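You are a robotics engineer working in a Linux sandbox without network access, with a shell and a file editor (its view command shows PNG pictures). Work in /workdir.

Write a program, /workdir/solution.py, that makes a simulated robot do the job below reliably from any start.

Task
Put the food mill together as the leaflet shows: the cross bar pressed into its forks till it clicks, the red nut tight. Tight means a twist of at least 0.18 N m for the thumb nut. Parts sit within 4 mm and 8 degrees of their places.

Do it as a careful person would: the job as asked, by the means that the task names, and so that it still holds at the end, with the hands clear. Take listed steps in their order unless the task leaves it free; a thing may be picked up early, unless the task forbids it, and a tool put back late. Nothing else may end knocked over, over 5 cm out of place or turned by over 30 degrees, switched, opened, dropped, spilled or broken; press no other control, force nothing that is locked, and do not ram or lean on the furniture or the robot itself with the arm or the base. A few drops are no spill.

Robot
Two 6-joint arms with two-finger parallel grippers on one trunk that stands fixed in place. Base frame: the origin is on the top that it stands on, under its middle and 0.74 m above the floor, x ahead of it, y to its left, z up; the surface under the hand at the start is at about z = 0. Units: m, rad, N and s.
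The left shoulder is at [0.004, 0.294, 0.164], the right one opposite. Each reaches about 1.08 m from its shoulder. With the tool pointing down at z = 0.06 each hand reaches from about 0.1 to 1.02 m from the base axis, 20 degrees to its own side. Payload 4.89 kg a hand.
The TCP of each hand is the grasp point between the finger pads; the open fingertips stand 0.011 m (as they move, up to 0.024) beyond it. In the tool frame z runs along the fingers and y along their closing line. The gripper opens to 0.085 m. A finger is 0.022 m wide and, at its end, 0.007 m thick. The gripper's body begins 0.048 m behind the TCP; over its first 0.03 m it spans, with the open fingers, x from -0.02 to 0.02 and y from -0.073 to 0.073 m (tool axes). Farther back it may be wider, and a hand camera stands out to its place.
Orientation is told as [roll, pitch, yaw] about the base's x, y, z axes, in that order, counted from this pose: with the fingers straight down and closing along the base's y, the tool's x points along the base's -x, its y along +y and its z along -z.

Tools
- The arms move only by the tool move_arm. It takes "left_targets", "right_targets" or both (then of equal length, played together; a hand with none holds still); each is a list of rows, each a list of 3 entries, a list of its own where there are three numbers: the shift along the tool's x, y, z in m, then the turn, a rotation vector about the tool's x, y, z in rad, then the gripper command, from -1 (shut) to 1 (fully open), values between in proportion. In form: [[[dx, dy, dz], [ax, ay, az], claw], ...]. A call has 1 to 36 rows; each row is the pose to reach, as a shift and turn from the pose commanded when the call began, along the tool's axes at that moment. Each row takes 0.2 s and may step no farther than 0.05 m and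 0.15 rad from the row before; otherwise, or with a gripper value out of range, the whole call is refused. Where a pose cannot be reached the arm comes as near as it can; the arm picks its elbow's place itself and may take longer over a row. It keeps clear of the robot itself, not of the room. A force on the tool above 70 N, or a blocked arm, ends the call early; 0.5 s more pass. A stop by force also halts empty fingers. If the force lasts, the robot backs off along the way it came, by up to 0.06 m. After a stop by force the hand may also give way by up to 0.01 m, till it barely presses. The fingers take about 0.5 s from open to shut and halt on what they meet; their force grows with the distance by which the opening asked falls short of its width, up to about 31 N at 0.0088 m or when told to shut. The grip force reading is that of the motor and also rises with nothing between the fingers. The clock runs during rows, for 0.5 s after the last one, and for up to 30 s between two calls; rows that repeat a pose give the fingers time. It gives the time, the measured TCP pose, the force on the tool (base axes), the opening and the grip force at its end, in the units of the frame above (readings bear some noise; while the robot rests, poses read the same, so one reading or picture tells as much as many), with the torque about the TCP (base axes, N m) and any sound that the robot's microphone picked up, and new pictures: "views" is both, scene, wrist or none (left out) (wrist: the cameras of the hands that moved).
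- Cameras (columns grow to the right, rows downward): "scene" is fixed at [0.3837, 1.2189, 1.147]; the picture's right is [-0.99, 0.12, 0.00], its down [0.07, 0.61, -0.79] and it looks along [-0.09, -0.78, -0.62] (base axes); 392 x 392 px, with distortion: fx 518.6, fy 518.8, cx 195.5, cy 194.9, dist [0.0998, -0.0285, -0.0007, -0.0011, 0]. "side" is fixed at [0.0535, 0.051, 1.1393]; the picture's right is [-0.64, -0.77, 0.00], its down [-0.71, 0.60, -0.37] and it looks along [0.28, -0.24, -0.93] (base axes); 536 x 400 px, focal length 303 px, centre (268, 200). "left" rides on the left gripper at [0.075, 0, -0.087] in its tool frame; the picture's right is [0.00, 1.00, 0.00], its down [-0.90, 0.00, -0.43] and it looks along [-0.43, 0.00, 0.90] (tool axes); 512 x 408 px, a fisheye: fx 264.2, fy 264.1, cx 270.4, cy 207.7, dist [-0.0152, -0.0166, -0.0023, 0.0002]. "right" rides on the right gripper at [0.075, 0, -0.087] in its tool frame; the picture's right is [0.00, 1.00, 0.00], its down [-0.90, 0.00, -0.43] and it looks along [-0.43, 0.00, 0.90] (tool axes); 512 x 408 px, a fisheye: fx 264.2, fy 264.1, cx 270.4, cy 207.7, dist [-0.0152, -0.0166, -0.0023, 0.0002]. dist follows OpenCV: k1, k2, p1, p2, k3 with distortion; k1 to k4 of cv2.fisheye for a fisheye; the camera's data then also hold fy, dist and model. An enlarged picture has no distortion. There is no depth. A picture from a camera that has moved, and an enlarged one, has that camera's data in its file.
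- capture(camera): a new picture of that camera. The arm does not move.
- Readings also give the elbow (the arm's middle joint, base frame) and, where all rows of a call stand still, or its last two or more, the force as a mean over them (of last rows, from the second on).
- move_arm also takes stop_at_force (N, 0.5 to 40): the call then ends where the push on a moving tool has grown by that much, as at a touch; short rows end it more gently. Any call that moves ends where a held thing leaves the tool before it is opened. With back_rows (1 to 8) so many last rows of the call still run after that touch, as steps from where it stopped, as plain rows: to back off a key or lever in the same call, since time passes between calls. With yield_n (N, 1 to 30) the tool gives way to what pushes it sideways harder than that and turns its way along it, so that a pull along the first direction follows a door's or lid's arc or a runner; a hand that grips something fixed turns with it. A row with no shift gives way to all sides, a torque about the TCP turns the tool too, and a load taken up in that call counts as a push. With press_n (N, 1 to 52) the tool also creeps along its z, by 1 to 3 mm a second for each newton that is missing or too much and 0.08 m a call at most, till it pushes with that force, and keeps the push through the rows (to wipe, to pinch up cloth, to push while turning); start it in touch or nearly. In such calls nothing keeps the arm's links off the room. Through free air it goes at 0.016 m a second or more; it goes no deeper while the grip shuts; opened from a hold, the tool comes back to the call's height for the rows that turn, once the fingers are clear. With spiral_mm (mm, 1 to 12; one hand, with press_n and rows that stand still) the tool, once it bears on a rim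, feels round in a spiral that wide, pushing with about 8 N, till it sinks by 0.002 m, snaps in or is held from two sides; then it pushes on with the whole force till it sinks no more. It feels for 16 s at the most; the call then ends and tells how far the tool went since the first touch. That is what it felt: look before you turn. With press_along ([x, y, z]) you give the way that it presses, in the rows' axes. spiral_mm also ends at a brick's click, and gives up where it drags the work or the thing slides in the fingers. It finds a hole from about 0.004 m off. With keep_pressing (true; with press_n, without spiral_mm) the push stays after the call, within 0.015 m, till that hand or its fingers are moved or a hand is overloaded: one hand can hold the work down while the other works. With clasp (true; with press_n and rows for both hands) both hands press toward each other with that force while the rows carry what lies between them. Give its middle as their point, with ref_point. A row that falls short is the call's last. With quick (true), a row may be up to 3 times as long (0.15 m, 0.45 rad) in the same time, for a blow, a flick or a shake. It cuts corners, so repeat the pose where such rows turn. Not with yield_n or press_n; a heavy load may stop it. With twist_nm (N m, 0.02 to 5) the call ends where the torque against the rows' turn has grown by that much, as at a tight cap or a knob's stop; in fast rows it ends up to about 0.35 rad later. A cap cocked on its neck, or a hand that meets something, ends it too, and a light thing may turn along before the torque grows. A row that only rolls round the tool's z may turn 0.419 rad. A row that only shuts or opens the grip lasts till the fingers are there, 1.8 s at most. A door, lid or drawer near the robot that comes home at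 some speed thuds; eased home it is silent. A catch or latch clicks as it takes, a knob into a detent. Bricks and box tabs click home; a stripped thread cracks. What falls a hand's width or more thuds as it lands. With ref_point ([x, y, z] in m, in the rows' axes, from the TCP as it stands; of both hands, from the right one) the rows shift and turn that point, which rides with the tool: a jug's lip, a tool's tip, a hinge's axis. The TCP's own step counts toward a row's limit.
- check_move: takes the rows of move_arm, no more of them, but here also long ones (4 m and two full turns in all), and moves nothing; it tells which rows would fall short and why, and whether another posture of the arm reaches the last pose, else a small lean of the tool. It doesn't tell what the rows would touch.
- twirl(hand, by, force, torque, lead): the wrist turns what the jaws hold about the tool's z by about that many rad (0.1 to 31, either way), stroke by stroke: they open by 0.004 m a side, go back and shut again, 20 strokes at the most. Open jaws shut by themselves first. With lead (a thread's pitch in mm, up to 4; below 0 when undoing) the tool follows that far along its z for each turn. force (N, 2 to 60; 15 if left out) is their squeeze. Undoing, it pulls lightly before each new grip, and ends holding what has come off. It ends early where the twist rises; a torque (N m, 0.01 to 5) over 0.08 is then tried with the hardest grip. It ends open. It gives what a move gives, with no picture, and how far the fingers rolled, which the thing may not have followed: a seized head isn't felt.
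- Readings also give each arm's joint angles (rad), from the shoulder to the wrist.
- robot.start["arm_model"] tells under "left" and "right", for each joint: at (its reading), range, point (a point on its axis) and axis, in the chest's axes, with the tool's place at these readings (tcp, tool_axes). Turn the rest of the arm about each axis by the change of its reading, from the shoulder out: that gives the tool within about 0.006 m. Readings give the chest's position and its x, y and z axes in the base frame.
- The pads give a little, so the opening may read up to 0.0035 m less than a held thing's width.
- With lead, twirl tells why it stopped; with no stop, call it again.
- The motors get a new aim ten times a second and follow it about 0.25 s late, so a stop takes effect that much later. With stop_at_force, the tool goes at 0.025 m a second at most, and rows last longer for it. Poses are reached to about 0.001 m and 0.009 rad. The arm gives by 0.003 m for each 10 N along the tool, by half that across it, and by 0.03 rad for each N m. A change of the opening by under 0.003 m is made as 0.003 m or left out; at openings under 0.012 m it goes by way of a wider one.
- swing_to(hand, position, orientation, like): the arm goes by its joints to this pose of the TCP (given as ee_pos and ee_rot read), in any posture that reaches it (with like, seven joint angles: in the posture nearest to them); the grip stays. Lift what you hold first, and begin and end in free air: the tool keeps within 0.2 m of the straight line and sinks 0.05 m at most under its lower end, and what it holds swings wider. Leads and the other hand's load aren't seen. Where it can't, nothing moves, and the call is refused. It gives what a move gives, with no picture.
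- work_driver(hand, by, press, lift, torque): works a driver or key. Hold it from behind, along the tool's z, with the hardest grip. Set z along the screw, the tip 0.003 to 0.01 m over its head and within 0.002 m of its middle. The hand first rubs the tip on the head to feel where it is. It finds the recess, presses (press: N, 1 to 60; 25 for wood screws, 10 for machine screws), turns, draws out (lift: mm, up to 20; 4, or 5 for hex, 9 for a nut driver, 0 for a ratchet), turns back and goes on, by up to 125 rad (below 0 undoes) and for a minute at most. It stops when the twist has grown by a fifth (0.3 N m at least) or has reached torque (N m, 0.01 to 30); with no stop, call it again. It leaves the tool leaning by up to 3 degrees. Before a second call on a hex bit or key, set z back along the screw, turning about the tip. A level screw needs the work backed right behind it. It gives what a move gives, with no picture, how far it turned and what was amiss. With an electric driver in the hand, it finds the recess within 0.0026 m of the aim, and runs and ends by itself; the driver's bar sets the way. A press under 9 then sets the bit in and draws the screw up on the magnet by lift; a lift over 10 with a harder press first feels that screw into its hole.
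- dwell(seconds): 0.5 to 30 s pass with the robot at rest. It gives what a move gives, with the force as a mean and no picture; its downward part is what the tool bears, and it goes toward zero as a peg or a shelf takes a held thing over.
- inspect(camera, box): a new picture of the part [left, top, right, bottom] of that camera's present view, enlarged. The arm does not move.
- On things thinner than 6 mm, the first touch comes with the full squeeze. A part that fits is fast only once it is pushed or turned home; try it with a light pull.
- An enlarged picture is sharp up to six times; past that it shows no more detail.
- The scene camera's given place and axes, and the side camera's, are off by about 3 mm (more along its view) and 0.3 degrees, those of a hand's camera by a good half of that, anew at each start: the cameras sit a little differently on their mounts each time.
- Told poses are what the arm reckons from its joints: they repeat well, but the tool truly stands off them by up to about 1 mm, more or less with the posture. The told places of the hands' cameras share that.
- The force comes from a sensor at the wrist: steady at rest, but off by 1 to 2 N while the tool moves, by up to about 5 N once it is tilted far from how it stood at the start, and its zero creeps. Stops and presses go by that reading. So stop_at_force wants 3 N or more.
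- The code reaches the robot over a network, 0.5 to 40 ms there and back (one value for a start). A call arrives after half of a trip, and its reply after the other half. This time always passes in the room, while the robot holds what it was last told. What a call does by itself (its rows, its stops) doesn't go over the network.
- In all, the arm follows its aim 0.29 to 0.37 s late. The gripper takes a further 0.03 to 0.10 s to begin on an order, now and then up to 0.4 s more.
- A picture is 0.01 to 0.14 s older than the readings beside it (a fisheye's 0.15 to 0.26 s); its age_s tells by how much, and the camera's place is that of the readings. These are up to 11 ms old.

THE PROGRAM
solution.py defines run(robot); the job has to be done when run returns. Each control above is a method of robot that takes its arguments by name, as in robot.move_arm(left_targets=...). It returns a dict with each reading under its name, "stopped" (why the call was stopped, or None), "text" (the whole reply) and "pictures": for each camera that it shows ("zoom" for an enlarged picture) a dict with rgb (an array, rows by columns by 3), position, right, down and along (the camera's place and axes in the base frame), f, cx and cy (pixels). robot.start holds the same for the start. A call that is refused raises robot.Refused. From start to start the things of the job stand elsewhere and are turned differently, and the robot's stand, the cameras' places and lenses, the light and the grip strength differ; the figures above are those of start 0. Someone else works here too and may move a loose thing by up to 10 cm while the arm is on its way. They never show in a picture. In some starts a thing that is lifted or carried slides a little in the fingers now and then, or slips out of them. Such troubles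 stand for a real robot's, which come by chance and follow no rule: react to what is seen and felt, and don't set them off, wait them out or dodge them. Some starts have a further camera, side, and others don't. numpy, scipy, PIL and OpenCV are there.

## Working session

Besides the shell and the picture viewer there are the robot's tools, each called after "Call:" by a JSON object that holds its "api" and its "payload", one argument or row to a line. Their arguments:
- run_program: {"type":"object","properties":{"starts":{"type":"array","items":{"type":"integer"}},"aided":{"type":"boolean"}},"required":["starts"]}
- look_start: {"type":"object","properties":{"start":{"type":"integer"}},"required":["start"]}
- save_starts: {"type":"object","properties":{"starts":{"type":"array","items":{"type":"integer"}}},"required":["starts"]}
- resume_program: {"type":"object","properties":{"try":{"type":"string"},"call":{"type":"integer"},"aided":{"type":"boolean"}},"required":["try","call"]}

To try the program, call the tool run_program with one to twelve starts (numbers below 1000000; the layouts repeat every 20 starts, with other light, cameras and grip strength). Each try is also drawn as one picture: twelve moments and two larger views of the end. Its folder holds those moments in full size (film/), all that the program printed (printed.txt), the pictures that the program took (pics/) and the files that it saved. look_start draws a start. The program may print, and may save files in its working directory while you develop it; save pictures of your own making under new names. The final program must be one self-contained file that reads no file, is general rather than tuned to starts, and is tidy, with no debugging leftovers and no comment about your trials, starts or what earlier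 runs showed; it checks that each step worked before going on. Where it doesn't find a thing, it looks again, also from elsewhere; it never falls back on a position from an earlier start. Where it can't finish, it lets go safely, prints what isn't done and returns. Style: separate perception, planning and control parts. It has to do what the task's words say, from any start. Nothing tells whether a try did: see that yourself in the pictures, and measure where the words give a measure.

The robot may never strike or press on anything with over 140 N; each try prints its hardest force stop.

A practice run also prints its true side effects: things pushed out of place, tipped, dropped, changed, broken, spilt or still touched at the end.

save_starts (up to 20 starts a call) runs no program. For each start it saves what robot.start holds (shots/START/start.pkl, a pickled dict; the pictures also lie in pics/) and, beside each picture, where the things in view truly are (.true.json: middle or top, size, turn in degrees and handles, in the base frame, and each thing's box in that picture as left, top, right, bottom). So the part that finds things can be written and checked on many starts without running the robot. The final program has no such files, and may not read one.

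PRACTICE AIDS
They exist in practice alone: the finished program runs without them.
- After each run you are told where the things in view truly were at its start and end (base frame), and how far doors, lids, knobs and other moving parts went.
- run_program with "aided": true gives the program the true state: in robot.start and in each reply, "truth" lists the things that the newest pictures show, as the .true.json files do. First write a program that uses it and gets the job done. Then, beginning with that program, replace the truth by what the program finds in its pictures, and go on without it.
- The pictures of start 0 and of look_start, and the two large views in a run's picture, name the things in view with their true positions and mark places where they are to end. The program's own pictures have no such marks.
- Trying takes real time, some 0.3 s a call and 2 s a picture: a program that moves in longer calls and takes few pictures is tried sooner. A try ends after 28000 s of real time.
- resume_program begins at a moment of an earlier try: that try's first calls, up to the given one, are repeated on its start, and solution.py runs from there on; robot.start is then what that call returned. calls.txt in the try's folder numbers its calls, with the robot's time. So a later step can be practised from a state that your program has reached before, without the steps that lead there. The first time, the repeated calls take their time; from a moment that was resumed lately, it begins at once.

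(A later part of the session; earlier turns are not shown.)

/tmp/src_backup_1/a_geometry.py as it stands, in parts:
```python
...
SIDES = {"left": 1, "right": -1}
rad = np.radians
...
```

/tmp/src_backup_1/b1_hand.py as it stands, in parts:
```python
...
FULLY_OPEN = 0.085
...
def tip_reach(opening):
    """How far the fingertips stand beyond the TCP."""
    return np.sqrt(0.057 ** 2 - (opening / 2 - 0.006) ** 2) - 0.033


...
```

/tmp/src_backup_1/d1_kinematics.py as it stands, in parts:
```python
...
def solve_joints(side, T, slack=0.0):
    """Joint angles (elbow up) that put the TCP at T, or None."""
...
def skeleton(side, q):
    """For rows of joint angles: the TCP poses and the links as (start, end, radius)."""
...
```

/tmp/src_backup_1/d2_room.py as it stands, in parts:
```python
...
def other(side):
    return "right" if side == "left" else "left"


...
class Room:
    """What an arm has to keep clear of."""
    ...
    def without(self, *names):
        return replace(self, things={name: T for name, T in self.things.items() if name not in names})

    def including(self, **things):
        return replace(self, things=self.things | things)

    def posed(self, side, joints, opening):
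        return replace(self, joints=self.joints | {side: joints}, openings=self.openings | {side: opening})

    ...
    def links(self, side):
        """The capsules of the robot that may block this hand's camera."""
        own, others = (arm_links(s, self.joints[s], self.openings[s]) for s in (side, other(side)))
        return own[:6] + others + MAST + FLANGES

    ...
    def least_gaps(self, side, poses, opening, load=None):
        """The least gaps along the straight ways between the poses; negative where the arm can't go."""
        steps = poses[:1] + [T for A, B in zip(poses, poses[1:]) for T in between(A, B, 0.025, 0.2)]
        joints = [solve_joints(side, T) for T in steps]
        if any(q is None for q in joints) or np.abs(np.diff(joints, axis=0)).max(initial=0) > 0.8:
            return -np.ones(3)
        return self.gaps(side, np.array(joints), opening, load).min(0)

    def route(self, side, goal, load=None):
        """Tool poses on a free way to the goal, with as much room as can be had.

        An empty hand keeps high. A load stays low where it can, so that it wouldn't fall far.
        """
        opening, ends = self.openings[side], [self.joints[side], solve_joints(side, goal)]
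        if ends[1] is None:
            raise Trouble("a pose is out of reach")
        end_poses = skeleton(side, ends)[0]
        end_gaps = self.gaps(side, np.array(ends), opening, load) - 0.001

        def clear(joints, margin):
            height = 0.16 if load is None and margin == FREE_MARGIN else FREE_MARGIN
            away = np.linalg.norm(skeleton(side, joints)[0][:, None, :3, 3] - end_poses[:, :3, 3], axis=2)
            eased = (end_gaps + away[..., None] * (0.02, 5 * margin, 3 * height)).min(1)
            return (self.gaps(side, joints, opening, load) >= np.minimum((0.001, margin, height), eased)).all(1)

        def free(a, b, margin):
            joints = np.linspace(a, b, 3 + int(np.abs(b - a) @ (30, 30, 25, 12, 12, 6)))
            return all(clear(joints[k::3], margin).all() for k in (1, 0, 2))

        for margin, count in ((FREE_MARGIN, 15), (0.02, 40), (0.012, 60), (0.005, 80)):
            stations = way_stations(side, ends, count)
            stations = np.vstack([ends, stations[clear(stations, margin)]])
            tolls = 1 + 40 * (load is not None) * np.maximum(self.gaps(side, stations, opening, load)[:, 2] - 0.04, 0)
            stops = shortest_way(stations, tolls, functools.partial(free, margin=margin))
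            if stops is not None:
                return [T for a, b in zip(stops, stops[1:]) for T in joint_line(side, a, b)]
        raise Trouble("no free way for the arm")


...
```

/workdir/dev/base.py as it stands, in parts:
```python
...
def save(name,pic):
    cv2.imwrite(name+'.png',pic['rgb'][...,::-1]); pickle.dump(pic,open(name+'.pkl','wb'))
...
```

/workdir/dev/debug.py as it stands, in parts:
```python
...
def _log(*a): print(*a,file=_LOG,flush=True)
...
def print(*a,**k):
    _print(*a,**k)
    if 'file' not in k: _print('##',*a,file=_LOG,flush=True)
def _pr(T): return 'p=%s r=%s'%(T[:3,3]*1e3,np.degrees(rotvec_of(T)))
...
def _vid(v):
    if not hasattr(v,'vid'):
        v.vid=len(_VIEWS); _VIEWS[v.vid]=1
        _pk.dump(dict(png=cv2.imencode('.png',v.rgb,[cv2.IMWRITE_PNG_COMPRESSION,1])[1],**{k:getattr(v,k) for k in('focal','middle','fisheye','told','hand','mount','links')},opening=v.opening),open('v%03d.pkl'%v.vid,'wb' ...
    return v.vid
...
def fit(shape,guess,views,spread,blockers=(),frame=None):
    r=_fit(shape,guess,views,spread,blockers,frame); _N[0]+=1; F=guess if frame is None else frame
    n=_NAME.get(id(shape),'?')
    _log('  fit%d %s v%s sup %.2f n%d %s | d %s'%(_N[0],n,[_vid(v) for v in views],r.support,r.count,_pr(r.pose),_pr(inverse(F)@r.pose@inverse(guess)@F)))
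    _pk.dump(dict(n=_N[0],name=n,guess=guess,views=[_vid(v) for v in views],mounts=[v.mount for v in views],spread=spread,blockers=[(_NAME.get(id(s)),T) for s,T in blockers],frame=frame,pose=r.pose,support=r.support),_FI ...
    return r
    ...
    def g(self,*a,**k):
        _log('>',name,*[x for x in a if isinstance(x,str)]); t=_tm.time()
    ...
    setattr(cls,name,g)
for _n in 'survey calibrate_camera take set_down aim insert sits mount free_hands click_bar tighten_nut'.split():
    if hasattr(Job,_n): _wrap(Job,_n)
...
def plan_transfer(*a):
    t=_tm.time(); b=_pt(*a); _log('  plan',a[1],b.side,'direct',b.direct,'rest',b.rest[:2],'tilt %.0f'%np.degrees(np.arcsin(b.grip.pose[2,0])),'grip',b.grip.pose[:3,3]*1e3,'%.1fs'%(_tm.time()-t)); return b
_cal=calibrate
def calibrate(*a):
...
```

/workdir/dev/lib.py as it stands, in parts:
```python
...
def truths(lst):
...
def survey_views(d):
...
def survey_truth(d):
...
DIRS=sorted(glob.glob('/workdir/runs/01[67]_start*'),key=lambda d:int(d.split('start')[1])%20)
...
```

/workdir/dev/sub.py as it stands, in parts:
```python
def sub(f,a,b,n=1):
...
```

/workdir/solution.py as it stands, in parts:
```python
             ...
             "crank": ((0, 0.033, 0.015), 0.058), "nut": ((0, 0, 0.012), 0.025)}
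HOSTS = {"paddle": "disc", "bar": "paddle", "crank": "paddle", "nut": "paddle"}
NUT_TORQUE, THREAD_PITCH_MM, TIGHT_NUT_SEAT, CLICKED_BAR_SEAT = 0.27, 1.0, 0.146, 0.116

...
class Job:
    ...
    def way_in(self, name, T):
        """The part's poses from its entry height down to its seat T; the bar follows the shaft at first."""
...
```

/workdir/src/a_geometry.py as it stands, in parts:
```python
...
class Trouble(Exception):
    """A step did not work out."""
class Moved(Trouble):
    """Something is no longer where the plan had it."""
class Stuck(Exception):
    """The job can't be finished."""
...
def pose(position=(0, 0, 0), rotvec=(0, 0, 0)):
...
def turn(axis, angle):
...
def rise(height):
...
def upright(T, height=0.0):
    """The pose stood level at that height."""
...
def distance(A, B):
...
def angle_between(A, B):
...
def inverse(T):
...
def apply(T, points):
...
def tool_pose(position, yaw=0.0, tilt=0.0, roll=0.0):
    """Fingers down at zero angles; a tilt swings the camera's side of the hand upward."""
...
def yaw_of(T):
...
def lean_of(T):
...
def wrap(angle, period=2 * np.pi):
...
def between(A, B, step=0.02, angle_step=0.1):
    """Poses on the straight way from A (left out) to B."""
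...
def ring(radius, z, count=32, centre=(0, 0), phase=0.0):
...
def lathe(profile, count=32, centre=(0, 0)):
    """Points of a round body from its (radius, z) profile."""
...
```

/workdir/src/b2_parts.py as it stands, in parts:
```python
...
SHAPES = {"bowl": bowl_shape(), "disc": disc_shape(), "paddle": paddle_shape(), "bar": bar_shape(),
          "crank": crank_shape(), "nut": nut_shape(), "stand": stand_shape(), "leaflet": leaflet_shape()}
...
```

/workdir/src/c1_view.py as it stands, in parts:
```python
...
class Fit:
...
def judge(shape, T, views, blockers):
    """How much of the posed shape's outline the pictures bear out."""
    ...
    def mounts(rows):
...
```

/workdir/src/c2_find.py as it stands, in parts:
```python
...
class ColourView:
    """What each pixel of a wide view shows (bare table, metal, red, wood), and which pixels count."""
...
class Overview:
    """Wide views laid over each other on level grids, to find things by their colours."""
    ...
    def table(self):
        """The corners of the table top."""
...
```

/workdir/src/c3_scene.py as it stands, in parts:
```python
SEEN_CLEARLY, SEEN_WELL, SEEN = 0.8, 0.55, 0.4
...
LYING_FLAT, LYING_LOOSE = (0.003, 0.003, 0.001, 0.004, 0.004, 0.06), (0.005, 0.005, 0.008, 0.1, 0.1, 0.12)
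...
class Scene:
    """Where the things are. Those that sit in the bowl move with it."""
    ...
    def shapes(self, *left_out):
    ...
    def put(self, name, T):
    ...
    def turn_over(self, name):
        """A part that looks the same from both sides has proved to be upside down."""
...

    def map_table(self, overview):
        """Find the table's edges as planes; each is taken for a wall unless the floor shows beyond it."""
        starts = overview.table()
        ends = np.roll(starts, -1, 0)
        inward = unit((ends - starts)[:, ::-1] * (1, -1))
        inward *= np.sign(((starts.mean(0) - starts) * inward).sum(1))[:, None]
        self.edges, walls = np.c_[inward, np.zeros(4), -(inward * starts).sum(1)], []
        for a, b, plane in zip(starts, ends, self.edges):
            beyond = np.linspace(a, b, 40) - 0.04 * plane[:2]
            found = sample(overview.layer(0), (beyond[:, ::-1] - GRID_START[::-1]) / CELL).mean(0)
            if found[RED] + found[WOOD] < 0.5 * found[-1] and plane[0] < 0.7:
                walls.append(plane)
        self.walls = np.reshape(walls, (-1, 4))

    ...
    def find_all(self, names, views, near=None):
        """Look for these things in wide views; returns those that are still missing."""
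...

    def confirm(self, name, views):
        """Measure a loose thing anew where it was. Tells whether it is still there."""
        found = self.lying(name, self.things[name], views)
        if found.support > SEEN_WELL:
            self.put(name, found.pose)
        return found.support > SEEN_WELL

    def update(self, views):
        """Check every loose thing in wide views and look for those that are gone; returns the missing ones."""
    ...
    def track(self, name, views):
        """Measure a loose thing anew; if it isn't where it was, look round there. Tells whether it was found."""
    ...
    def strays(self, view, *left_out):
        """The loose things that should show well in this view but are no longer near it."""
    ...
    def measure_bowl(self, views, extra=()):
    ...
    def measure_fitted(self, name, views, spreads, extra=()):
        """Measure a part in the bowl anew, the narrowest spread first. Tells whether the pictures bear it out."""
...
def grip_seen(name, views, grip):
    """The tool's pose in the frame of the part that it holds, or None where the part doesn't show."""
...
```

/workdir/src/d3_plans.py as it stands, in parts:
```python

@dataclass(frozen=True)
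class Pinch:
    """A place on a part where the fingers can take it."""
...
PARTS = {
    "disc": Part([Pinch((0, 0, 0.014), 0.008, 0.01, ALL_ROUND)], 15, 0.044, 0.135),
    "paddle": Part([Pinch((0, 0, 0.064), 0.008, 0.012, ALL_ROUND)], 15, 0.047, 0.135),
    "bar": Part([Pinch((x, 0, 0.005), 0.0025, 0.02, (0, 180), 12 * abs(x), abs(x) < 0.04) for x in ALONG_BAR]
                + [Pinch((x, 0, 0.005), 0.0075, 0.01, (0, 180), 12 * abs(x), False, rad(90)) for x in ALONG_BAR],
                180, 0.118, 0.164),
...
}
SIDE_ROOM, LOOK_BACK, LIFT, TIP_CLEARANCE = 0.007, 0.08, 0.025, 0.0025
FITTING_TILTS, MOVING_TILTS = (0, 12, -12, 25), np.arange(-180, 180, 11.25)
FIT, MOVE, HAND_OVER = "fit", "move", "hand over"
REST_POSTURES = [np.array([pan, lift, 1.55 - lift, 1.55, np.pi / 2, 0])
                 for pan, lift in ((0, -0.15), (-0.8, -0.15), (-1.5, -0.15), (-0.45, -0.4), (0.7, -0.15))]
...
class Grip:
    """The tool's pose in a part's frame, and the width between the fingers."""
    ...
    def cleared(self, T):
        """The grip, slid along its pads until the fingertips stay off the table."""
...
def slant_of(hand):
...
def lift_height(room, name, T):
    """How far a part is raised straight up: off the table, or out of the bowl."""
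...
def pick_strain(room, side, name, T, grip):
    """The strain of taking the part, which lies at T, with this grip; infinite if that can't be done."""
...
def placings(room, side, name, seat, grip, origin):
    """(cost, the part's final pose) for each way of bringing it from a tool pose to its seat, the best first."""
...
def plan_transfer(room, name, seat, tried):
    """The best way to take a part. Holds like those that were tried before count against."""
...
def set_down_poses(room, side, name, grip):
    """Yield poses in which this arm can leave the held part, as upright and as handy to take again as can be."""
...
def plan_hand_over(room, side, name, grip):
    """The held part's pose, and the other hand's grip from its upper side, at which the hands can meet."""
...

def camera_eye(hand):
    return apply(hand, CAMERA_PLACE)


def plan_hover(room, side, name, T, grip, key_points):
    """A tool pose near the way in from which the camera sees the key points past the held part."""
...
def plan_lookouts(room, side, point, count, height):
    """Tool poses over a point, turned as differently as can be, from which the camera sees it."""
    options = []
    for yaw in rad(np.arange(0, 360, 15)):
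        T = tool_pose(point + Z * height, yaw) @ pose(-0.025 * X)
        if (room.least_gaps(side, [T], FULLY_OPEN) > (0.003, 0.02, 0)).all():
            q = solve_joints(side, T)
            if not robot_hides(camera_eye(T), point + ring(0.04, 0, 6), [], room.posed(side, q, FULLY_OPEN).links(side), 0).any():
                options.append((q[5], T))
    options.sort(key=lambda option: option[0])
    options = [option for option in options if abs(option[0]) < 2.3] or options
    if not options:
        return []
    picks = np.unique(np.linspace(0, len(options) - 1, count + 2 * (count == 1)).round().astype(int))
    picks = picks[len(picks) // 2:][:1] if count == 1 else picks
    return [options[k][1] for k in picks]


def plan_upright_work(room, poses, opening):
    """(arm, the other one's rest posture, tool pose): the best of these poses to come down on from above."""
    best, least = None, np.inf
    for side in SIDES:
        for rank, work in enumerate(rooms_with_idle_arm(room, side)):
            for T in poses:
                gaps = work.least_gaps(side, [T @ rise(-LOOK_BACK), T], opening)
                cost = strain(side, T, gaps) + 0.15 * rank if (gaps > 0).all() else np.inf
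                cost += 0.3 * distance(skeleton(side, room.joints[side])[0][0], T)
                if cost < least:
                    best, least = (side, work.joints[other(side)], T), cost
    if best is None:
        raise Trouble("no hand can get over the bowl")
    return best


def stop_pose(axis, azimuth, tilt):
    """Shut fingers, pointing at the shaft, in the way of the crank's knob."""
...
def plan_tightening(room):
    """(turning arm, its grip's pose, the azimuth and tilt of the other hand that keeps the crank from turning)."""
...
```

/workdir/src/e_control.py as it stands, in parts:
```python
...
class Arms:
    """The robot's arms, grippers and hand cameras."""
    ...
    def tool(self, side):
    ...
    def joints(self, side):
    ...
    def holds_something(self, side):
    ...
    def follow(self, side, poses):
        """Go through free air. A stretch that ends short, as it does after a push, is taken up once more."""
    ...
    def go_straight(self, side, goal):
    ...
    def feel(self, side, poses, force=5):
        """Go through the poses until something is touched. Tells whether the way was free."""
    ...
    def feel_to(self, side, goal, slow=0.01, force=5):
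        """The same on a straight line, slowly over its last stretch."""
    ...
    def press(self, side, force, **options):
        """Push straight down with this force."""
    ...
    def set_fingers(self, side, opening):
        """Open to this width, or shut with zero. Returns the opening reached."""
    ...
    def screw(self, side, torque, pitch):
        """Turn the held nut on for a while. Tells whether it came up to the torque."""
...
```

```bash
cd /workdir; cat > src/f_job.py <<'E'


# =============================================================================
# The job
# =============================================================================

# Tool poses to look from, given for the left hand as (position, yaw, tilt) in degrees.
SURVEY = [((0.28, 0.12, 0.4), 0, 14), ((0.36, 0.36, 0.42), 90, 10), ((0.33, 0.34, 0.42), 0, 10)]
FURTHER_LOOKOUTS = [((0.36, y, 0.33), yaw, tilt) for y in (0.15, 0.4, -0.1, 0.55)
                    for yaw, tilt in ((150, -5), (-60, 10), (0, -15))]
CLOSE_UPS = {"disc": ((0, 0, 0.003), 0.07), "paddle": ((0, 0, 0.03), 0.075), "bar": ((0, 0, 0.01), 0.04),
             "crank": ((0, 0.033, 0.015), 0.058), "nut": ((0, 0, 0.012), 0.025)}
HOSTS = {"paddle": "disc", "bar": "paddle", "crank": "paddle", "nut": "paddle"}
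NUT_TORQUE, THREAD_PITCH_MM, TIGHT_NUT_SEAT, CLICKED_BAR_SEAT = 0.27, 1.0, 0.146, 0.116
MOST_TRIES = 14

Held = collections.namedtuple("Held", "side name grip")


class Explorer:
    """Gets the arms about and keeps the scene up to date."""

    def __init__(self, robot):
        self.arms, self.scene, self.held = Arms(robot), Scene(), None

    def room(self):
        return Room(dict(self.scene.things), self.scene.walls, {side: self.arms.joints(side) for side in SIDES},
                    {side: self.arms.opening(side) for side in SIDES})

    def try_to_go(self, side, goal):
        """Bring a hand to a pose. Tells whether there was a free way."""
        if distance(self.arms.tool(side), goal) < 0.003 and angle_between(self.arms.tool(side), goal) < 0.02:
            return True
        load = self.held.grip.load(self.held.name) if self.held and self.held.side == side else None
        way = self.room().route(side, goal, load)
        self.arms.follow(side, way)
        return bool(way)

    def go(self, side, goal):
        if not self.try_to_go(side, goal):
            raise Trouble(f"no free way for the {side} arm")

    def rest(self, side, posture=REST_POSTURES[0]):
        self.go(side, skeleton(side, posture)[0][0])

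    def make_way_for(self, side, posture=REST_POSTURES[0]):
        if not self.try_to_go(other(side), skeleton(other(side), posture)[0][0]):
            self.rest(side)
            self.rest(other(side), posture)

    def draw_back(self, side):
        """Take the hand out along its own axis, as far as is free."""
        T, opening = self.arms.tool(side), self.arms.opening(side)
        for back in (LOOK_BACK, 0.06, 0.04, 0.02):
            if (self.room().least_gaps(side, [T @ rise(-back)], opening) > -0.002).all():
                return self.arms.go_straight(side, T @ rise(-back))

    def look(self, side, *spots):
        return self.arms.look(side, self.room().links(side), spots)

    def close_up(self, name, T=None):
        point, radius = CLOSE_UPS[name]
        return apply(self.scene.things[name] if T is None else T, point), radius

    def wide_views(self, lookouts):
        """Bring each hand in turn to these lookouts, yielding its view."""
        for side, sign in SIDES.items():
            self.make_way_for(side)
            self.arms.set_fingers(side, FULLY_OPEN)
            for position, yaw, tilt in lookouts:
                goal = tool_pose(np.array(position) * (1, sign, 1), sign * rad(yaw), rad(tilt))
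                if (self.room().least_gaps(side, [goal], FULLY_OPEN) > (0, 0.02, 0)).all() and self.try_to_go(side, goal):
                    yield self.look(side)[0]

    def bowl_views(self, side):
        """Views into the bowl with the hand turned several ways."""
        self.make_way_for(side)
        self.arms.set_fingers(side, FULLY_OPEN)
        lookouts = plan_lookouts(self.room(), side, apply(self.scene.things["bowl"], 0.08 * Z), 3, 0.15)
        return [self.look(side)[0] for goal in lookouts if self.try_to_go(side, goal)]

    def survey(self, *needed):
        """Make sure of every loose thing, looking further while a needed one is missing."""
        views = list(self.wide_views(SURVEY))
        missing, further = self.scene.update(views), self.wide_views(FURTHER_LOOKOUTS)
        for name in (name for name in needed if name in missing):
            self.scene.things.pop(name, None)
            if name in PARTS and self.look_into_bowl(name):
                continue
            while name in missing:
                views.append(next(further, None))
                if views[-1] is None:
                    raise Stuck(f"the {name} is nowhere to be seen")
                missing = self.scene.find_all(missing, views[-3:])

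    def look_into_bowl(self, name):
        """Tells whether a lost part was found in the bowl or on it."""
        bowl = self.scene.things["bowl"]
        self.scene.things.pop(name, None)
        views = self.bowl_views("left" if bowl[1, 3] > 0 else "right")
        return self.scene.measure_bowl(views) and self.scene.find_in_bowl(name, views)

    def calibrate_camera(self, side):
        """Learn how the camera sits on its mount, from the bowl."""
        for _ in range(3):
            views = self.bowl_views(side)
            if not views:
                return
            mount, T = calibrate(SHAPES["bowl"], self.scene.things["bowl"], views)
            for view in views:
                view.mount = mount
            if all(judge(SHAPES["bowl"], T, [view], []).support > SEEN_WELL for view in views):
                self.arms.mounts[side] = mount
                return self.scene.put("bowl", T)
            if not self.scene.track("bowl", views[-1:]):
                self.survey("bowl")

    def review(self, name, views):
        """Bring the scene up to date from close views of a loose thing."""
        before = dict(self.scene.things)
        lost = [name] * (not self.scene.track(name, views)) + self.scene.strays(views[0], name)
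        if lost:
            raise Trouble(f"the {lost[0]} is gone from its place")
        for thing, T in before.items():
            if distance(T, self.scene.things[thing]) > 0.015:
                raise Moved(f"the {thing} has moved")

    def sits(self, name, side, height):
        """Look whether a part sits on the bowl's axis, level and at this height."""
        views = self.look(side, self.close_up(name))
        if not self.scene.measure_bowl(views[:1]):
            raise Trouble("the bowl is gone from its place")
        yaw = {"disc": 0.001, "nut": 0.15}.get(name, 0.06)
        lean = {"disc": 0.003, "bar": 0.01}.get(name, 0.03)
        spreads = (0.001, 0.001, 0.0002, lean, lean, yaw), (0.003, 0.003, 0.003, 0.05, 0.05, yaw)
        return self.scene.measure_fitted(name, views, spreads) and self.scene.is_seated(name, height)


class Handler(Explorer):
    """Takes parts, passes them on, sets them down and fits them."""

    def grasp(self, name, side, grip):
        """Shut the fingers on a part, looking at it twice on the way in."""
        things = self.scene.things
        self.arms.set_fingers(side, grip.wide)
        self.go(side, things[name] @ grip.pose @ rise(-LOOK_BACK))
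        for back in (0.035, 0):
            self.review(name, self.look(side, self.close_up(name)))
            grip = grip.cleared(things[name])
            if pick_strain(self.room(), side, name, things[name], grip) == np.inf:
                raise Moved(f"the {name} needs another grip")
            hold = things[name] @ grip.pose
            self.arms.go_straight(side, hold @ rise(-distance(hold, self.arms.tool(side))))
            if not self.arms.feel_to(side, hold @ rise(-back)):
                raise Trouble(f"the fingers met something on the way to the {name}")
        if abs(self.arms.set_fingers(side, 0) - grip.width) > 0.003:
            self.let_go(side, grip.wide)
            raise Trouble(f"the fingers missed the {name}")
        self.held = Held(side, name, grip)

    def let_go(self, side, opening):
        self.arms.set_fingers(side, opening)
        if self.held and self.held.side == side:
            self.held = None
        self.draw_back(side)

    def held_pose(self):
        return self.arms.tool(self.held.side) @ inverse(self.held.grip.pose)

    def check_hold(self, *spots):
        """See how the held part lies in the fingers now. Returns whether it shows, and the views."""
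        side, name, grip = self.held
        views = self.look(side, self.close_up(name, self.held_pose()), *spots)
        if not self.arms.holds_something(side):
            raise Trouble(f"the {name} slipped out of the {side} hand")
        found = grip_seen(name, views[:2], grip.pose)
        if found is not None:
            self.held = Held(side, name, Grip(found, grip.width))
        return found is not None, views

    def lift(self):
        side, name, _ = self.held
        height = lift_height(self.room(), name, self.scene.things.pop(name))
        goal = rise(height) @ self.arms.tool(side)
        if height == LIFT:
            self.arms.go_straight(side, goal)
        elif not self.arms.feel_to(side, goal, 0.001, 4):
            self.scene.put(name, self.held_pose())
            self.let_go(side, self.held.grip.wide)
            raise Trouble(f"the {name} doesn't come out freely")

    def hand_over(self):
        """Pass the held part to the other hand, which takes it from its upper side."""
        giver, name, grip = self.held
        T, second = plan_hand_over(self.room(), giver, name, grip)
        self.go(giver, T @ grip.pose)
        self.check_hold()
        self.scene.put(name, self.held_pose())
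        self.grasp(name, other(giver), second)
        self.let_go(giver, grip.wide)
        self.rest(giver)

    def set_down(self):
        """Leave the held part on a free spot of the table or, failing that, straight below."""
        side, name, grip = self.held
        self.scene.things.pop(name, None)
        spots = set_down_poses(self.room(), side, name, grip)
        T = next((T for T in spots if self.try_to_go(side, rise(0.035) @ T @ grip.pose)), None)
        if T is None:
            T = rise(-apply(self.held_pose(), SHAPES[name].points)[:, 2].min()) @ self.held_pose()
        elif self.check_hold()[0]:
            grip = self.held.grip
            self.arms.go_straight(side, rise(0.015) @ T @ grip.pose)
        self.arms.feel_to(side, rise(-0.001) @ T @ grip.pose, 0.016, 4)
        self.scene.put(name, self.held_pose())
        self.let_go(side, grip.wide)

    def free_hands(self):
        """Put down what is held and draw the hands back. Returns where a part was lost, if one was."""
        lost_at = None
        if self.held and not self.arms.holds_something(self.held.side):
            self.scene.things.pop(self.held.name, None)
            lost_at, self.held = self.held_pose(), None
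        for side in (side for side in SIDES if not self.held or self.held.side != side):
            if self.room().gaps(side, self.arms.joints(side), self.arms.opening(side))[0, 1:].min() < 0.012:
                self.draw_back(side)
        if self.held:
            self.set_down()
        return lost_at

    def aim(self):
        """Hold the part over the bowl and measure both. Returns the tool's way in, or None if the bowl has moved."""
        side, name, grip = self.held
        options = placings(self.room(), side, name, self.scene.seat_of(name), grip, self.arms.tool(side))
        if not options:
            raise Trouble(f"this grip doesn't bring the {name} to its seat")
        T, host, before = options[0][1], HOSTS.get(name), self.scene.things["bowl"]
        top = self.scene.top_of(host) if host else T
        keys = apply(top, lathe([(0.005, 0), (0.006, -0.02)], 6) if host else ring(0.097, 0.07, 12))
        self.go(side, plan_hover(self.room(), side, name, T, grip, keys))
        shows, views = self.check_hold(*[(apply(top, -0.012 * Z), 0.025)] * bool(host))
        if not shows:
            raise Trouble(f"the {name} isn't in the fingers as it was")
        load = [(SHAPES[name], self.held_pose())]
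        if not self.scene.measure_bowl(views[:1], load) and not self.scene.track("bowl", views[:1]):
            raise Trouble("the bowl is gone from its place")
        if distance(before, self.scene.things["bowl"]) > 0.008:
            return None
        if host and not self.scene.measure_fitted(host, views[::2], [self.scene.play_of(host)], load):
            raise Trouble(f"the {host} doesn't show where it was fitted")
        seat = self.scene.seat_of(name)
        yaw = yaw_of(T) - yaw_of(seat)
        if name in ("bar", "crank"):
            yaw -= wrap(yaw, rad(PARTS[name].symmetry))
        return [T @ self.held.grip.pose for T in way_in(self.scene.things, name, seat @ turn(Z, yaw))]

    def insert(self):
        """Set the held part on its seat and let go."""
        for way in filter(None, (self.aim() for _ in range(4))):
            side, name, grip = self.held
            self.arms.go_straight(side, way[0])
            slow = [T for A, B in zip(way[1:], way[2:]) for T in between(A, B, 0.002)]
            self.arms.feel(side, between(way[0], way[1]) + slow + [rise(-0.001) @ way[-1]], 4)
            if self.arms.tool(side)[2, 3] > way[-1][2, 3] + 0.003:
                self.arms.press(side, 8, spiral_mm=3)
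            if self.arms.tool(side)[2, 3] < way[-1][2, 3] + 0.003:
                self.scene.put(name, way[-1] @ inverse(grip.pose))
                return self.let_go(side, grip.wide)
            self.arms.go_straight(side, rise(way[0][2, 3] - self.arms.tool(side)[2, 3]) @ self.arms.tool(side))
        raise Trouble(f"the {self.held.name} doesn't go in")


class Job(Handler):
    """The leaflet's steps."""

    def __init__(self, robot):
        super().__init__(robot)
        self.ready, self.clicked, self.tight, self.tried = False, False, False, []

    def begin(self):
        for side, sign in SIDES.items() if not self.scene.things else ():
            T = self.arms.tool(side)
            self.arms.go_straight(side, rise(0.42 - T[2, 3]) @ T)
            self.arms.go_straight(side, tool_pose((0.33, 0.34 * sign, 0.42)))
        self.survey("bowl", "leaflet")
        for side in SIDES:
            self.calibrate_camera(side)
        self.ready = True

    def reach_for(self, name):
        plan = plan_transfer(self.room(), name, self.scene.seat_of(name), self.tried)
        self.make_way_for(plan.side, plan.rest)
        self.tried.append((plan.side, self.scene.things[name] @ plan.grip.pose))
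        self.grasp(name, plan.side, plan.grip)
        return plan

    def mount(self, name):
        """Bring a part to its seat, or to a spot from which that can be done."""
        if name not in self.scene.things:
            self.survey("bowl", name)
        if name in self.scene.fitted:
            return
        plan = self.reach_for(name)
        self.lift()
        if plan.aim == HAND_OVER:
            self.hand_over()
        if plan.aim != FIT:
            return self.set_down()
        self.arms.sounds.clear()
        self.insert()
        if not self.sits(name, plan.side, PARTS[name].seat):
            raise Trouble(f"the {name} doesn't sit right")
        self.scene.fitted.append(name)

    def holds_fast(self, name):
        """Try a fitted part with a light pull."""
        side = self.reach_for(name).side
        hold, weight = self.arms.tool(side), self.arms.weight(side)
        self.arms.go_straight(side, rise(0.005) @ hold)
        pull = self.arms.weight(side) - weight
        self.arms.go_straight(side, hold)
        self.let_go(side, self.held.grip.wide)
        return pull > 2

    def click_bar(self):
        """Press the bar home with a fingertip on either side of the shaft."""
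        opening, things = 0.03, self.scene.things
        grips = [tool_pose((0.01 + tip_reach(opening)) * Z, yaw) for yaw in rad((90, 270))]
        holds = [upright(things["bar"], PARTS["bar"].seat) @ grip for grip in grips]
        side, posture, k = plan_upright_work(self.room().without("bar"), holds, opening)
        self.make_way_for(side, posture)
        self.arms.set_fingers(side, opening)
        self.go(side, holds[k] @ rise(-0.06))
        if not self.sits("bar", side, PARTS["bar"].seat - 0.001):
            self.scene.fitted.remove("bar")
            raise Trouble("the bar doesn't lie in its forks")
        hold = upright(things["bar"], PARTS["bar"].seat) @ grips[k]
        self.arms.go_straight(side, rise(0.025) @ hold)
        self.arms.feel_to(side, rise(-0.005) @ hold, 0.013)
        for force in (20, 35, 50):
            last = "snap" in self.arms.sounds
            self.arms.press(side, force)
            if last:
                break
        self.draw_back(side)
        if not self.sits("bar", side, CLICKED_BAR_SEAT):
            raise Trouble("the bar isn't down in its forks")
        self.clicked = "snap" in self.arms.sounds or self.holds_fast("bar")
        if not self.clicked:
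            print("The bar doesn't catch this way up; turning it over.")
            self.scene.turn_over("bar")

    def tighten_nut(self):
        """Screw the nut down while the other hand keeps the crank from turning along."""
        side, grip, azimuth, tilt = plan_tightening(self.room())
        holder, things = other(side), self.scene.things
        self.make_way_for(holder)
        self.arms.set_fingers(holder, 0)
        stop = stop_pose(things["bowl"][:3, 3], azimuth, tilt)
        self.go(holder, stop @ rise(-0.07))
        if not self.arms.feel_to(holder, stop):
            raise Trouble("the hand met something on its way to the crank")
        self.arms.set_fingers(side, 0.04)
        self.go(side, things["nut"] @ grip @ rise(-0.06))
        if not self.sits("nut", side, things["nut"][2, 3]):
            self.scene.fitted.remove("nut")
            raise Trouble("the nut isn't on its thread")
        hold = pose(things["nut"][:3, 3] - apply(self.arms.tool(side), inverse(grip)[:3, 3])) @ self.arms.tool(side)
        self.arms.go_straight(side, rise(0.03) @ hold)
        if not self.arms.feel_to(side, hold):
            raise Trouble("the fingers met something on the way to the nut")
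        tight = any(self.arms.screw(side, NUT_TORQUE, THREAD_PITCH_MM) for _ in range(6))
        self.let_go(side, 0.045)
        self.arms.go_straight(holder, self.arms.tool(holder) @ rise(-0.07))
        things["nut"] = upright(things["nut"], TIGHT_NUT_SEAT)
        things["crank"] = pose(things["crank"][:3, 3], (azimuth - rad(77)) * Z)
        self.tight = self.sits("nut", side, TIGHT_NUT_SEAT) and tight
        if not self.tight:
            raise Trouble("the nut didn't come tight")

    def open_steps(self):
        """What is still to do, in order, as (words, the part in question, action)."""
        def fitting(name):
            return name in self.scene.fitted, f"fit the {name}", name, functools.partial(self.mount, name)

        steps = [(self.ready, "find the parts", None, self.begin), fitting("disc"), fitting("paddle"), fitting("bar"),
                 (self.clicked, "click the bar home", "bar", self.click_bar), fitting("crank"), fitting("nut"),
                 (self.tight, "tighten the nut", "nut", self.tighten_nut)]
        return [step[1:] for step in steps if not step[0]]

    def recover(self, name):
        """After a mishap: free the hands and find out how things lie now."""
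        last_place = self.free_hands()
        if not self.ready:
            return
        last_place = self.scene.things.get(name, last_place)
        if name not in self.scene.fitted and last_place is not None and self.scene.is_by_bowl(last_place):
            if self.look_into_bowl(name):
                return
        self.survey("bowl", name)

    def work(self):
        tries, mishap = collections.Counter(), False
        while self.open_steps():
            words, name, action = self.open_steps()[0]
            tries[words] += not mishap or 0.5
            if tries[words] > MOST_TRIES:
                raise Stuck(f"too many tries to {words}")
            try:
                if mishap:
                    self.recover(name)
                else:
                    action()
                mishap = False
            except Trouble as trouble:
                print(f"Trying again: {trouble}.")
                mishap = mishap or self.held is not None or not isinstance(trouble, Moved)
                if not mishap and self.tried:
                    self.tried.pop()
            if words not in [step[0] for step in self.open_steps()]:
                print(f"Done: {words}.")
                self.tried.clear()

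    def finish(self):
        self.free_hands()
        for side in SIDES:
            self.rest(side)


def run(robot):
    job = Job(robot)
    try:
        job.work()
    except Stuck as reason:
        print(f"Stopping: {reason}. Not done: {'; '.join(step[0] for step in job.open_steps())}.")
    try:
        job.finish()
    except Trouble as trouble:
        print(f"The hands may not be clear: {trouble}.")
E
cat > /tmp/p.py <<'E'
exec(open('/workdir/dev/sub.py').read())
s=open('/workdir/src/d3_plans.py').read()
a=s.index('@dataclass(frozen=True)\nclass Pinch'); b=s.index('SIDE_ROOM, LOOK_BACK')
parts=s[a:b]
open('/workdir/src/d3_plans.py','w').write(s[:a]+s[b:])
open('/workdir/src/b2_parts.py','a').write('\n\n'+parts+'HOSTS = {"paddle": "disc", "bar": "paddle", "crank": "paddle", "nut": "paddle"}\n')
sub('f_job.py','HOSTS = {"paddle": "disc", "bar": "paddle", "crank": "paddle", "nut": "paddle"}\n','')
sub('c3_scene.py','''    def map_table(''','''    def top_of(self, name):
        return self.things[name] @ rise(SHAPES[name].points[:, 2].max())

    def seat_of(self, name):
        """Where a part belongs: the disc and the bar go by the bowl, the others by the part under them."""
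        return upright(self.things["bowl"] if name in ("disc", "bar") else self.top_of(HOSTS[name]), PARTS[name].seat)

    def play_of(self, name):
        """How far a fitted part may lie off where it was last seen."""
        lean = 0.005 if name == "disc" else 0.012 if "bar" in self.fitted else 0.025
        return 0.001, 0.001, 0.0004, lean, lean, 0.001 if name == "disc" else 0.1

    def is_seated(self, name, height):
        T = inverse(self.things["bowl"]) @ self.things[name]
        in_line = name != "bar" or abs(wrap(yaw_of(T), np.pi)) < rad(3)
        return in_line and np.hypot(T[0, 3], T[1, 3]) < 0.0035 and abs(T[2, 3] - height) < 0.0025 and lean_of(T) < rad(6.5)

    def is_by_bowl(self, T):
        return np.linalg.norm((T - self.things["bowl"])[:2, 3]) < 0.2 and T[2, 3] > 0.03

    def map_table(''')
sub('c3_scene.py','''    def confirm(self''','''    def find_in_bowl(self, name, views):
        """Look for a part in the bowl or on it. Tells whether it was found."""
        guesses = [self.seat_of(name) @ turn(Z, yaw) for yaw in rad(range(0, 360, 15))]
        best = max((fit(SHAPES[name], T, views, LYING_LOOSE, self.shapes(name)) for T in guesses), key=lambda f: f.support)
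        if best.support > SEEN_WELL:
            self.things[name] = best.pose
            if self.is_seated(name, PARTS[name].seat):
                self.fitted.append(name)
        return best.support > SEEN_WELL

    def confirm(self''')
sub('d3_plans.py','''def camera_eye(''','''def way_in(things, name, T):
    """The part's poses from its entry height down to its seat T; the bar follows the shaft at first."""
    part = PARTS[name]
    if name != "bar":
        return [rise(part.entry - part.seat) @ T, rise(min(0.03, part.entry - part.seat - 0.001)) @ T, T]
    shaft = [apply(things["paddle"], (z - things["paddle"][2, 3]) * Z) for z in (part.entry, 0.162, 0.13)]
    return [pose(point - T[:3, 3]) @ T for point in shaft] + [rise(0.007) @ T, T]


def camera_eye(''')
sub('d3_plans.py','''    """(arm, the other one's rest posture, tool pose): the best of these poses to come down on from above."""''',
'''    """(arm, the other one's rest posture, index) for the best of these tool poses to come down on from above."""''')
sub('d3_plans.py','''            for T in poses:
                gaps = work''','''            for index, T in enumerate(poses):
                gaps = work''')
sub('d3_plans.py','(side, work.joints[other(side)], T), cost','(side, work.joints[other(side)], index), cost')
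sub('d2_room.py','''        """Tool poses on a free way to the goal, with as much room as can be had.
''','''        """Tool poses on a free way to the goal, with as much room as can be had; none if there is no way.
''')
sub('d2_room.py','''            raise Trouble("a pose is out of reach")''','''            return []''')
sub('d2_room.py','''        raise Trouble("no free way for the arm")''','''        return []''')
sub('/workdir/dev/debug.py',"n%d %s | d %s'%(_N[0],n,[_vid(v) for v in views],r.support,r.count,","%s | d %s'%(_N[0],n,[_vid(v) for v in views],r.support,")
sub('/workdir/dev/debug.py',"'survey calibrate_camera take set_down aim insert sits mount free_hands click_bar tighten_nut'","'survey calibrate_camera grasp set_down aim insert sits mount free_hands click_bar tighten_nut hand_over look_into_bowl recover holds_fast'")
sub('/workdir/dev/debug.py',"'direct',b.direct,","b.aim,")
open('/workdir/dev/debug.py','a').write('''_route=Room.route
_RN=[0]
def _r(self,side,goal,load=None):
    t=_tm.time(); w=_route(self,side,goal,load)
    if not w or _tm.time()-t>8:
        _RN[0]+=1; _log('  route%d'%_RN[0],side,'FAILED' if not w else 'slow','%.0fs'%(_tm.time()-t),_pr(goal))
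        _pk.dump(dict(things=self.things,walls=self.walls,joints=self.joints,openings=self.openings,side=side,goal=goal,load=load),open('route%d.pkl'%_RN[0],'wb'))
    return w
Room.route=_r
_work=Job.work
def _w(self):
    try: _work(self)
    finally:
        _pk.dump(dict(things=self.scene.things,fitted=self.scene.fitted,edges=self.scene.edges,walls=self.scene.walls,mounts=self.arms.mounts),open('state.pkl','wb'))
Job.work=_w
_mount=Job.mount
_SN=[0]
def _m(self,name):
    _SN[0]+=1; _log('  state%d'%_SN[0],'after c%d'%_CALLS[0])
    _pk.dump(dict(things=self.scene.things,fitted=self.scene.fitted,edges=self.scene.edges,walls=self.scene.walls,mounts=self.arms.mounts,joints={s:self.arms.joints(s) for s in SIDES}),open('state%d.pkl'%_SN[0],'wb'))
    return _mount(self,name)
Job.mount=_m
''')
E
python /tmp/p.py; sh dev/build.sh
cat > dev/t9.py <<'E'
from lib import *
import json
def layout(i):
    tr=survey_truth(DIRS[i])
    for f in glob.glob(f'/workdir/shots/{i}/pics/*.true.json'):
        for k,v in truths(json.load(open(f))['things']).items(): tr.setdefault(k,v)
    f=f'/tmp/tab{i}.npy'
    if not os.path.exists(f): np.save(f,Overview([ColourView(v) for v in survey_views(DIRS[i])]).table())
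    tab=np.load(f); walls=np.array([[-1,0,0,tab[:,0].max()],[0,1,0,-tab[:,1].min()]])
    for n,T in tr.items(): T[2,3]=max(T[2,3],0)
    return Room(tr,walls,{s:REST_POSTURES[0] for s in SIDES},{s:0.085 for s in SIDES})
def simulate(room,n):
    p=PARTS[n]; line=''; seat=room.things['bowl']@rise(p.seat); tried=[]
    for k in range(5):
        try:
            t=time.time(); b=plan_transfer(room,n,seat,tried); g=b.grip; H=room.things[n]@g.pose; side=b.side; tried.append((side,H))
            line+=f' |{n[:3]} {b.side[0]} s{np.degrees(slant_of(H)):.0f} i{b.rest[0]:.1f}'+(' off' if np.hypot(*g.pose[:2,3])>0.03 else '')+(f' ({time.time()-t:.0f}s)' if time.time()-t>3 else '')
            r=room.posed(other(b.side),b.rest,0.085).posed(b.side,room.joints[b.side],g.wide)
            w=r.route(b.side,H@rise(-LOOK_BACK)); line+=f' r{len(w) or "!!"}'
            r=r.posed(b.side,solve_joints(b.side,rise(lift_height(r,n,r.things[n]))@H),g.width).without(n)
            if b.aim==FIT:
                Q=placings(r,b.side,n,seat,g,H)[0][1]
                w=r.route(b.side,rise(p.entry-p.seat+0.02)@Q@g.pose,g.load(n)); line+=f',{len(w) or "!!"}'; break
            if b.aim==HAND_OVER:
                T,g2=plan_hand_over(r,side,n,g); w=r.route(side,T@g.pose,g.load(n)); line+=f',{len(w) or "!!"} PASS{np.round(T[:3,3],2)}'
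                r=r.posed(side,solve_joints(side,T@g.pose),g.width).posed(other(side),r.joints[other(side)],g2.wide).including(**{n:T})
                w=r.route(other(side),T@g2.pose@rise(-LOOK_BACK)); line+=f',{len(w) or "!!"}'
                r=r.posed(side,solve_joints(side,T@g.pose@rise(-0.08)),g.wide).posed(other(side),solve_joints(other(side),T@g2.pose),g2.width)
                w=r.route(side,skeleton(side,REST_POSTURES[0])[0][0]); line+=f',{len(w) or "!!"}'
                r=r.posed(side,REST_POSTURES[0],0.085).without(n); side,g=other(side),g2
            for Q in set_down_poses(r,side,n,g):
                w=r.route(side,rise(0.035)@Q@g.pose,g.load(n))
                if w: break
                line+=' x'
            else: line+=' !!no spot'; break
            line+=f',{len(w)} MOVE{np.round(Q[:2,3],2)} lean{np.degrees(lean_of(Q)):.0f} s{np.degrees(slant_of(Q@g.pose)):.0f}'
            room=room.including(**{n:Q})
        except Trouble as e: line+=f' !!{n} {e}'; break
    else: line+=' !!loop'
    return line
if __name__=='__main__':
  for i in map(int,sys.argv[1:]):
    room=layout(i); line=''; t=time.time()
    for n,p in PARTS.items():
      line+=simulate(room,n)
      room=room.including(**{n:room.things['bowl']@rise(p.seat)})
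    print(i,'%.0fs'%(time.time()-t),line,flush=True)
E
cd dev; export OMP_NUM_THREADS=1; (python t9.py 0 1 2 3 4 5 6 7 8 9 > /tmp/o1 2>&1 &  python t9.py 10 11 12 13 14 15 16 17 18 19 > /tmp/o2 2>&1; wait); cat /tmp/o1 /tmp/o2
```

```text
2109 solution.py
0 11s  |dis r s25 i0.0 r18,13 |pad r s0 i0.0 r24,17 |bar r s25 i0.0 off r18,19 |cra r s0 i0.0 r22,20 |nut r s56 i0.0 r17,14 MOVE[ 0.46 -0.6 ] lean0 s56 |nut r s0 i0.0 r13,22
1 6s  |dis l s0 i0.0 r18,13 |pad r s0 i0.0 r8,17 |bar r s0 i-1.5 r24,25 |cra l s12 i0.0 r15,19 |nut r s0 i0.0 r19,14
2 7s  |dis l s25 i0.0 r30,16 |pad r s0 i0.0 r9,15 |bar r s0 i0.0 r20,15 |cra l s0 i0.0 r10,16 |nut r s0 i0.0 r8,16
3 12s  |dis r s12 i0.0 r16,14 |pad r s0 i0.0 r7,22 |bar l s12 i0.0 off r8,17 |cra r s0 i-0.8 off r34,32 MOVE[ 0.46 -0.25] lean0 s0 |cra r s0 i0.0 r10,16 |nut l s25 i0.0 r28,21
4 9s  |dis r s0 i0.0 r19,15 |pad l s12 i0.0 r44,17 |bar r s0 i0.0 r29,18 |cra r s0 i0.0 r20,14 |nut l s12 i0.0 r17,14
5 11s  |dis l s12 i0.0 r21,15 |pad r s0 i0.0 r7,19 |bar r s23 i-1.5 off r22,32 MOVE[ 0.5  -0.35] lean0 s23 |bar r s0 i0.0 r9,25 |cra l s0 i0.0 r19,16 |nut l s0 i0.0 r21,15
6 6s  |dis r s12 i0.0 r20,15 |pad r s0 i0.0 r8,19 |bar l s0 i0.0 r17,18 |cra l s0 i0.0 r16,15 |nut r s25 i0.0 r15,15
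7 7s  |dis r s0 i0.0 r17,15 |pad r s0 i0.0 r9,21 |bar r s0 i0.0 r51,18 |cra l s0 i0.0 r15,21 |nut l s12 i0.0 r24,18
8 6s  |dis r s0 i0.0 r16,13 |pad r s0 i0.0 r6,13 |bar l s0 i0.0 r19,11 |cra l s0 i0.0 r8,17 |nut l s12 i0.0 r32,17
9 5s  |dis r s25 i0.0 r16,19 |pad r s0 i0.0 r25,15 |bar r s0 i0.0 r21,23 |cra r s12 i0.0 r13,14 |nut r s0 i0.0 r27,16
10 6s  |dis r s12 i0.0 r11,19 |pad r s0 i0.0 r17,18 |bar r s0 i0.0 r28,16 |cra l s0 i0.0 r9,13 |nut l s0 i-0.8 r25,13
11 5s  |dis l s0 i0.0 r23,16 |pad r s0 i0.0 r6,23 |bar r s12 i0.0 r36,20 |cra r s0 i0.0 r43,18 |nut r s12 i0.0 r18,12
12 11s  |dis l s0 i0.0 r18,16 |pad l s12 i0.0 r33,19 |bar r s0 i-1.5 r20,17 |cra r s22 i0.0 off r28,19 MOVE[0.22 0.  ] lean0 s22 |cra l s0 i0.0 r16,15 |nut r s0 i-0.8 r24,20
13 7s  |dis l s0 i0.0 r32,58 |pad r s0 i0.0 r7,15 |bar r s0 i-1.5 r35,16 |cra l s0 i0.0 r13,17 |nut l s0 i0.0 r19,16
14 5s  |dis l s0 i0.0 r31,14 |pad r s0 i0.0 r6,11 |bar r s0 i-1.5 r28,15 |cra l s0 i0.0 r8,18 |nut r s0 i0.0 r23,19
15 15s  |dis r s34 i0.0 r22,44 MOVE[ 0.54 -0.6 ] lean0 s34 |dis r s0 i0.0 r15,25 |pad r s0 i0.0 r9,14 |bar r s0 i-1.5 r24,18 |cra r s0 i-0.8 r21,17 |nut l s12 i0.0 r30,22
16 11s  |dis l s12 i0.0 r32,34 |pad r s0 i0.0 r14,18 |bar r s34 i0.0 off r20,6 MOVE[0.26 0.1 ] lean0 s34 |bar r s0 i0.0 r18,30 |cra l s0 i0.0 r21,21 |nut r s0 i0.0 r10,18
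17 11s  |dis l s22 i0.0 r48,17 MOVE[0.22 0.  ] lean0 s22 |dis r s0 i0.0 r18,15 |pad r s0 i0.0 r18,13 |bar r s0 i0.0 r21,20 |cra l s0 i-0.8 r23,18 |nut r s0 i0.0 r23,16
18 10s  |dis r s12 i0.0 r16,16 |pad r s0 i0.0 r20,14 |bar r s22 i-1.5 off r26,39 MOVE[ 0.5  -0.35] lean0 s22 |bar r s0 i0.0 r20,19 |cra r s12 i0.0 r28,13 |nut l s0 i0.0 r19,11
19 6s  |dis r s0 i0.0 r24,16 |pad r s0 i0.0 r17,17 |bar r s0 i0.0 r21,19 |cra l s12 i0.0 r19,15 |nut r s0 i0.0 r11,17
```

Call:
{"api": "run_program", "payload": {
  "starts": [67,75]
}}

```text
start 67: the program ran to its end; ended at 541 s after 180 calls; force stops 0; side effects: none; picture: runs/029_start67/film.png
truly, at the start (base frame, m): food mill bowl middle [0.25, 0.126, 0.064], turned -92.0 degrees; sieve disc middle [0.313, -0.118, 0.014], turned 101.0 degrees; paddle middle [0.471, -0.288, 0.056], turned 55.0 degrees; mill crank middle [0.521, 0.31, 0.02], turned 177.0 degrees; cross bar middle [0.3, 0.364, 0.005], turned 178.0 degrees; thumb nut middle [0.214, -0.252, 0.008], turned 23.0 degrees; paddle stand middle [0.485, -0.15, 0.016], turned -90.0 degrees; leaflet middle [0.67, 0.098, 0.133], turned -87.0 degrees
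truly, at the end (base frame, m): food mill bowl middle [0.25, 0.126, 0.064], turned -92.0 degrees; sieve disc middle [0.205, 0.128, 0.058], turned 125.0 degrees; paddle middle [0.206, 0.128, 0.103], turned 170.0 degrees; mill crank middle [0.242, 0.125, 0.149], turned -95.0 degrees; cross bar middle [0.206, 0.128, 0.121], turned 88.0 degrees; thumb nut middle [0.208, 0.128, 0.154], turned 38.0 degrees; paddle stand middle [0.485, -0.15, 0.016], turned -90.0 degrees; leaflet middle [0.67, 0.098, 0.133], turned -87.0 degrees
Done: find the parts.
Done: fit the disc.
Done: fit the paddle.
Done: fit the bar.
Done: click the bar home.
Done: fit the crank.
Done: fit the nut.
Done: tighten the nut.

start 75: the program ran to its end; ended at 620 s after 210 calls; force stops 0; side effects: none; picture: runs/029_start75/film.png
truly, at the start (base frame, m): food mill bowl middle [0.346, -0.118, 0.064], turned -6.0 degrees; sieve disc middle [0.097, -0.281, 0.014], turned 175.0 degrees; paddle middle [0.391, -0.471, 0.056], turned -48.0 degrees; mill crank middle [0.125, 0.084, 0.02], turned -171.0 degrees; cross bar middle [0.134, 0.223, 0.005], turned -15.0 degrees; thumb nut middle [0.262, -0.385, 0.008], turned 130.0 degrees; paddle stand middle [0.392, -0.37, 0.016], turned -93.0 degrees; leaflet middle [0.602, -0.177, 0.133], turned -93.0 degrees
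truly, at the end (base frame, m): food mill bowl middle [0.346, -0.118, 0.064], turned -6.0 degrees; sieve disc middle [0.341, -0.163, 0.058], turned 61.0 degrees; paddle middle [0.34, -0.162, 0.103], turned -144.0 degrees; mill crank middle [0.317, -0.135, 0.149], turned 41.0 degrees; cross bar middle [0.341, -0.162, 0.121], turned -7.0 degrees; thumb nut middle [0.34, -0.161, 0.154], turned -123.0 degrees; leaflet middle [0.602, -0.177, 0.133], turned -93.0 degrees; paddle stand middle [0.392, -0.37, 0.016], turned -93.0 degrees
Done: find the parts.
Done: fit the disc.
Done: fit the paddle.
Done: fit the bar.
Done: click the bar home.
Done: fit the crank.
Done: fit the nut.
Done: tighten the nut.
```

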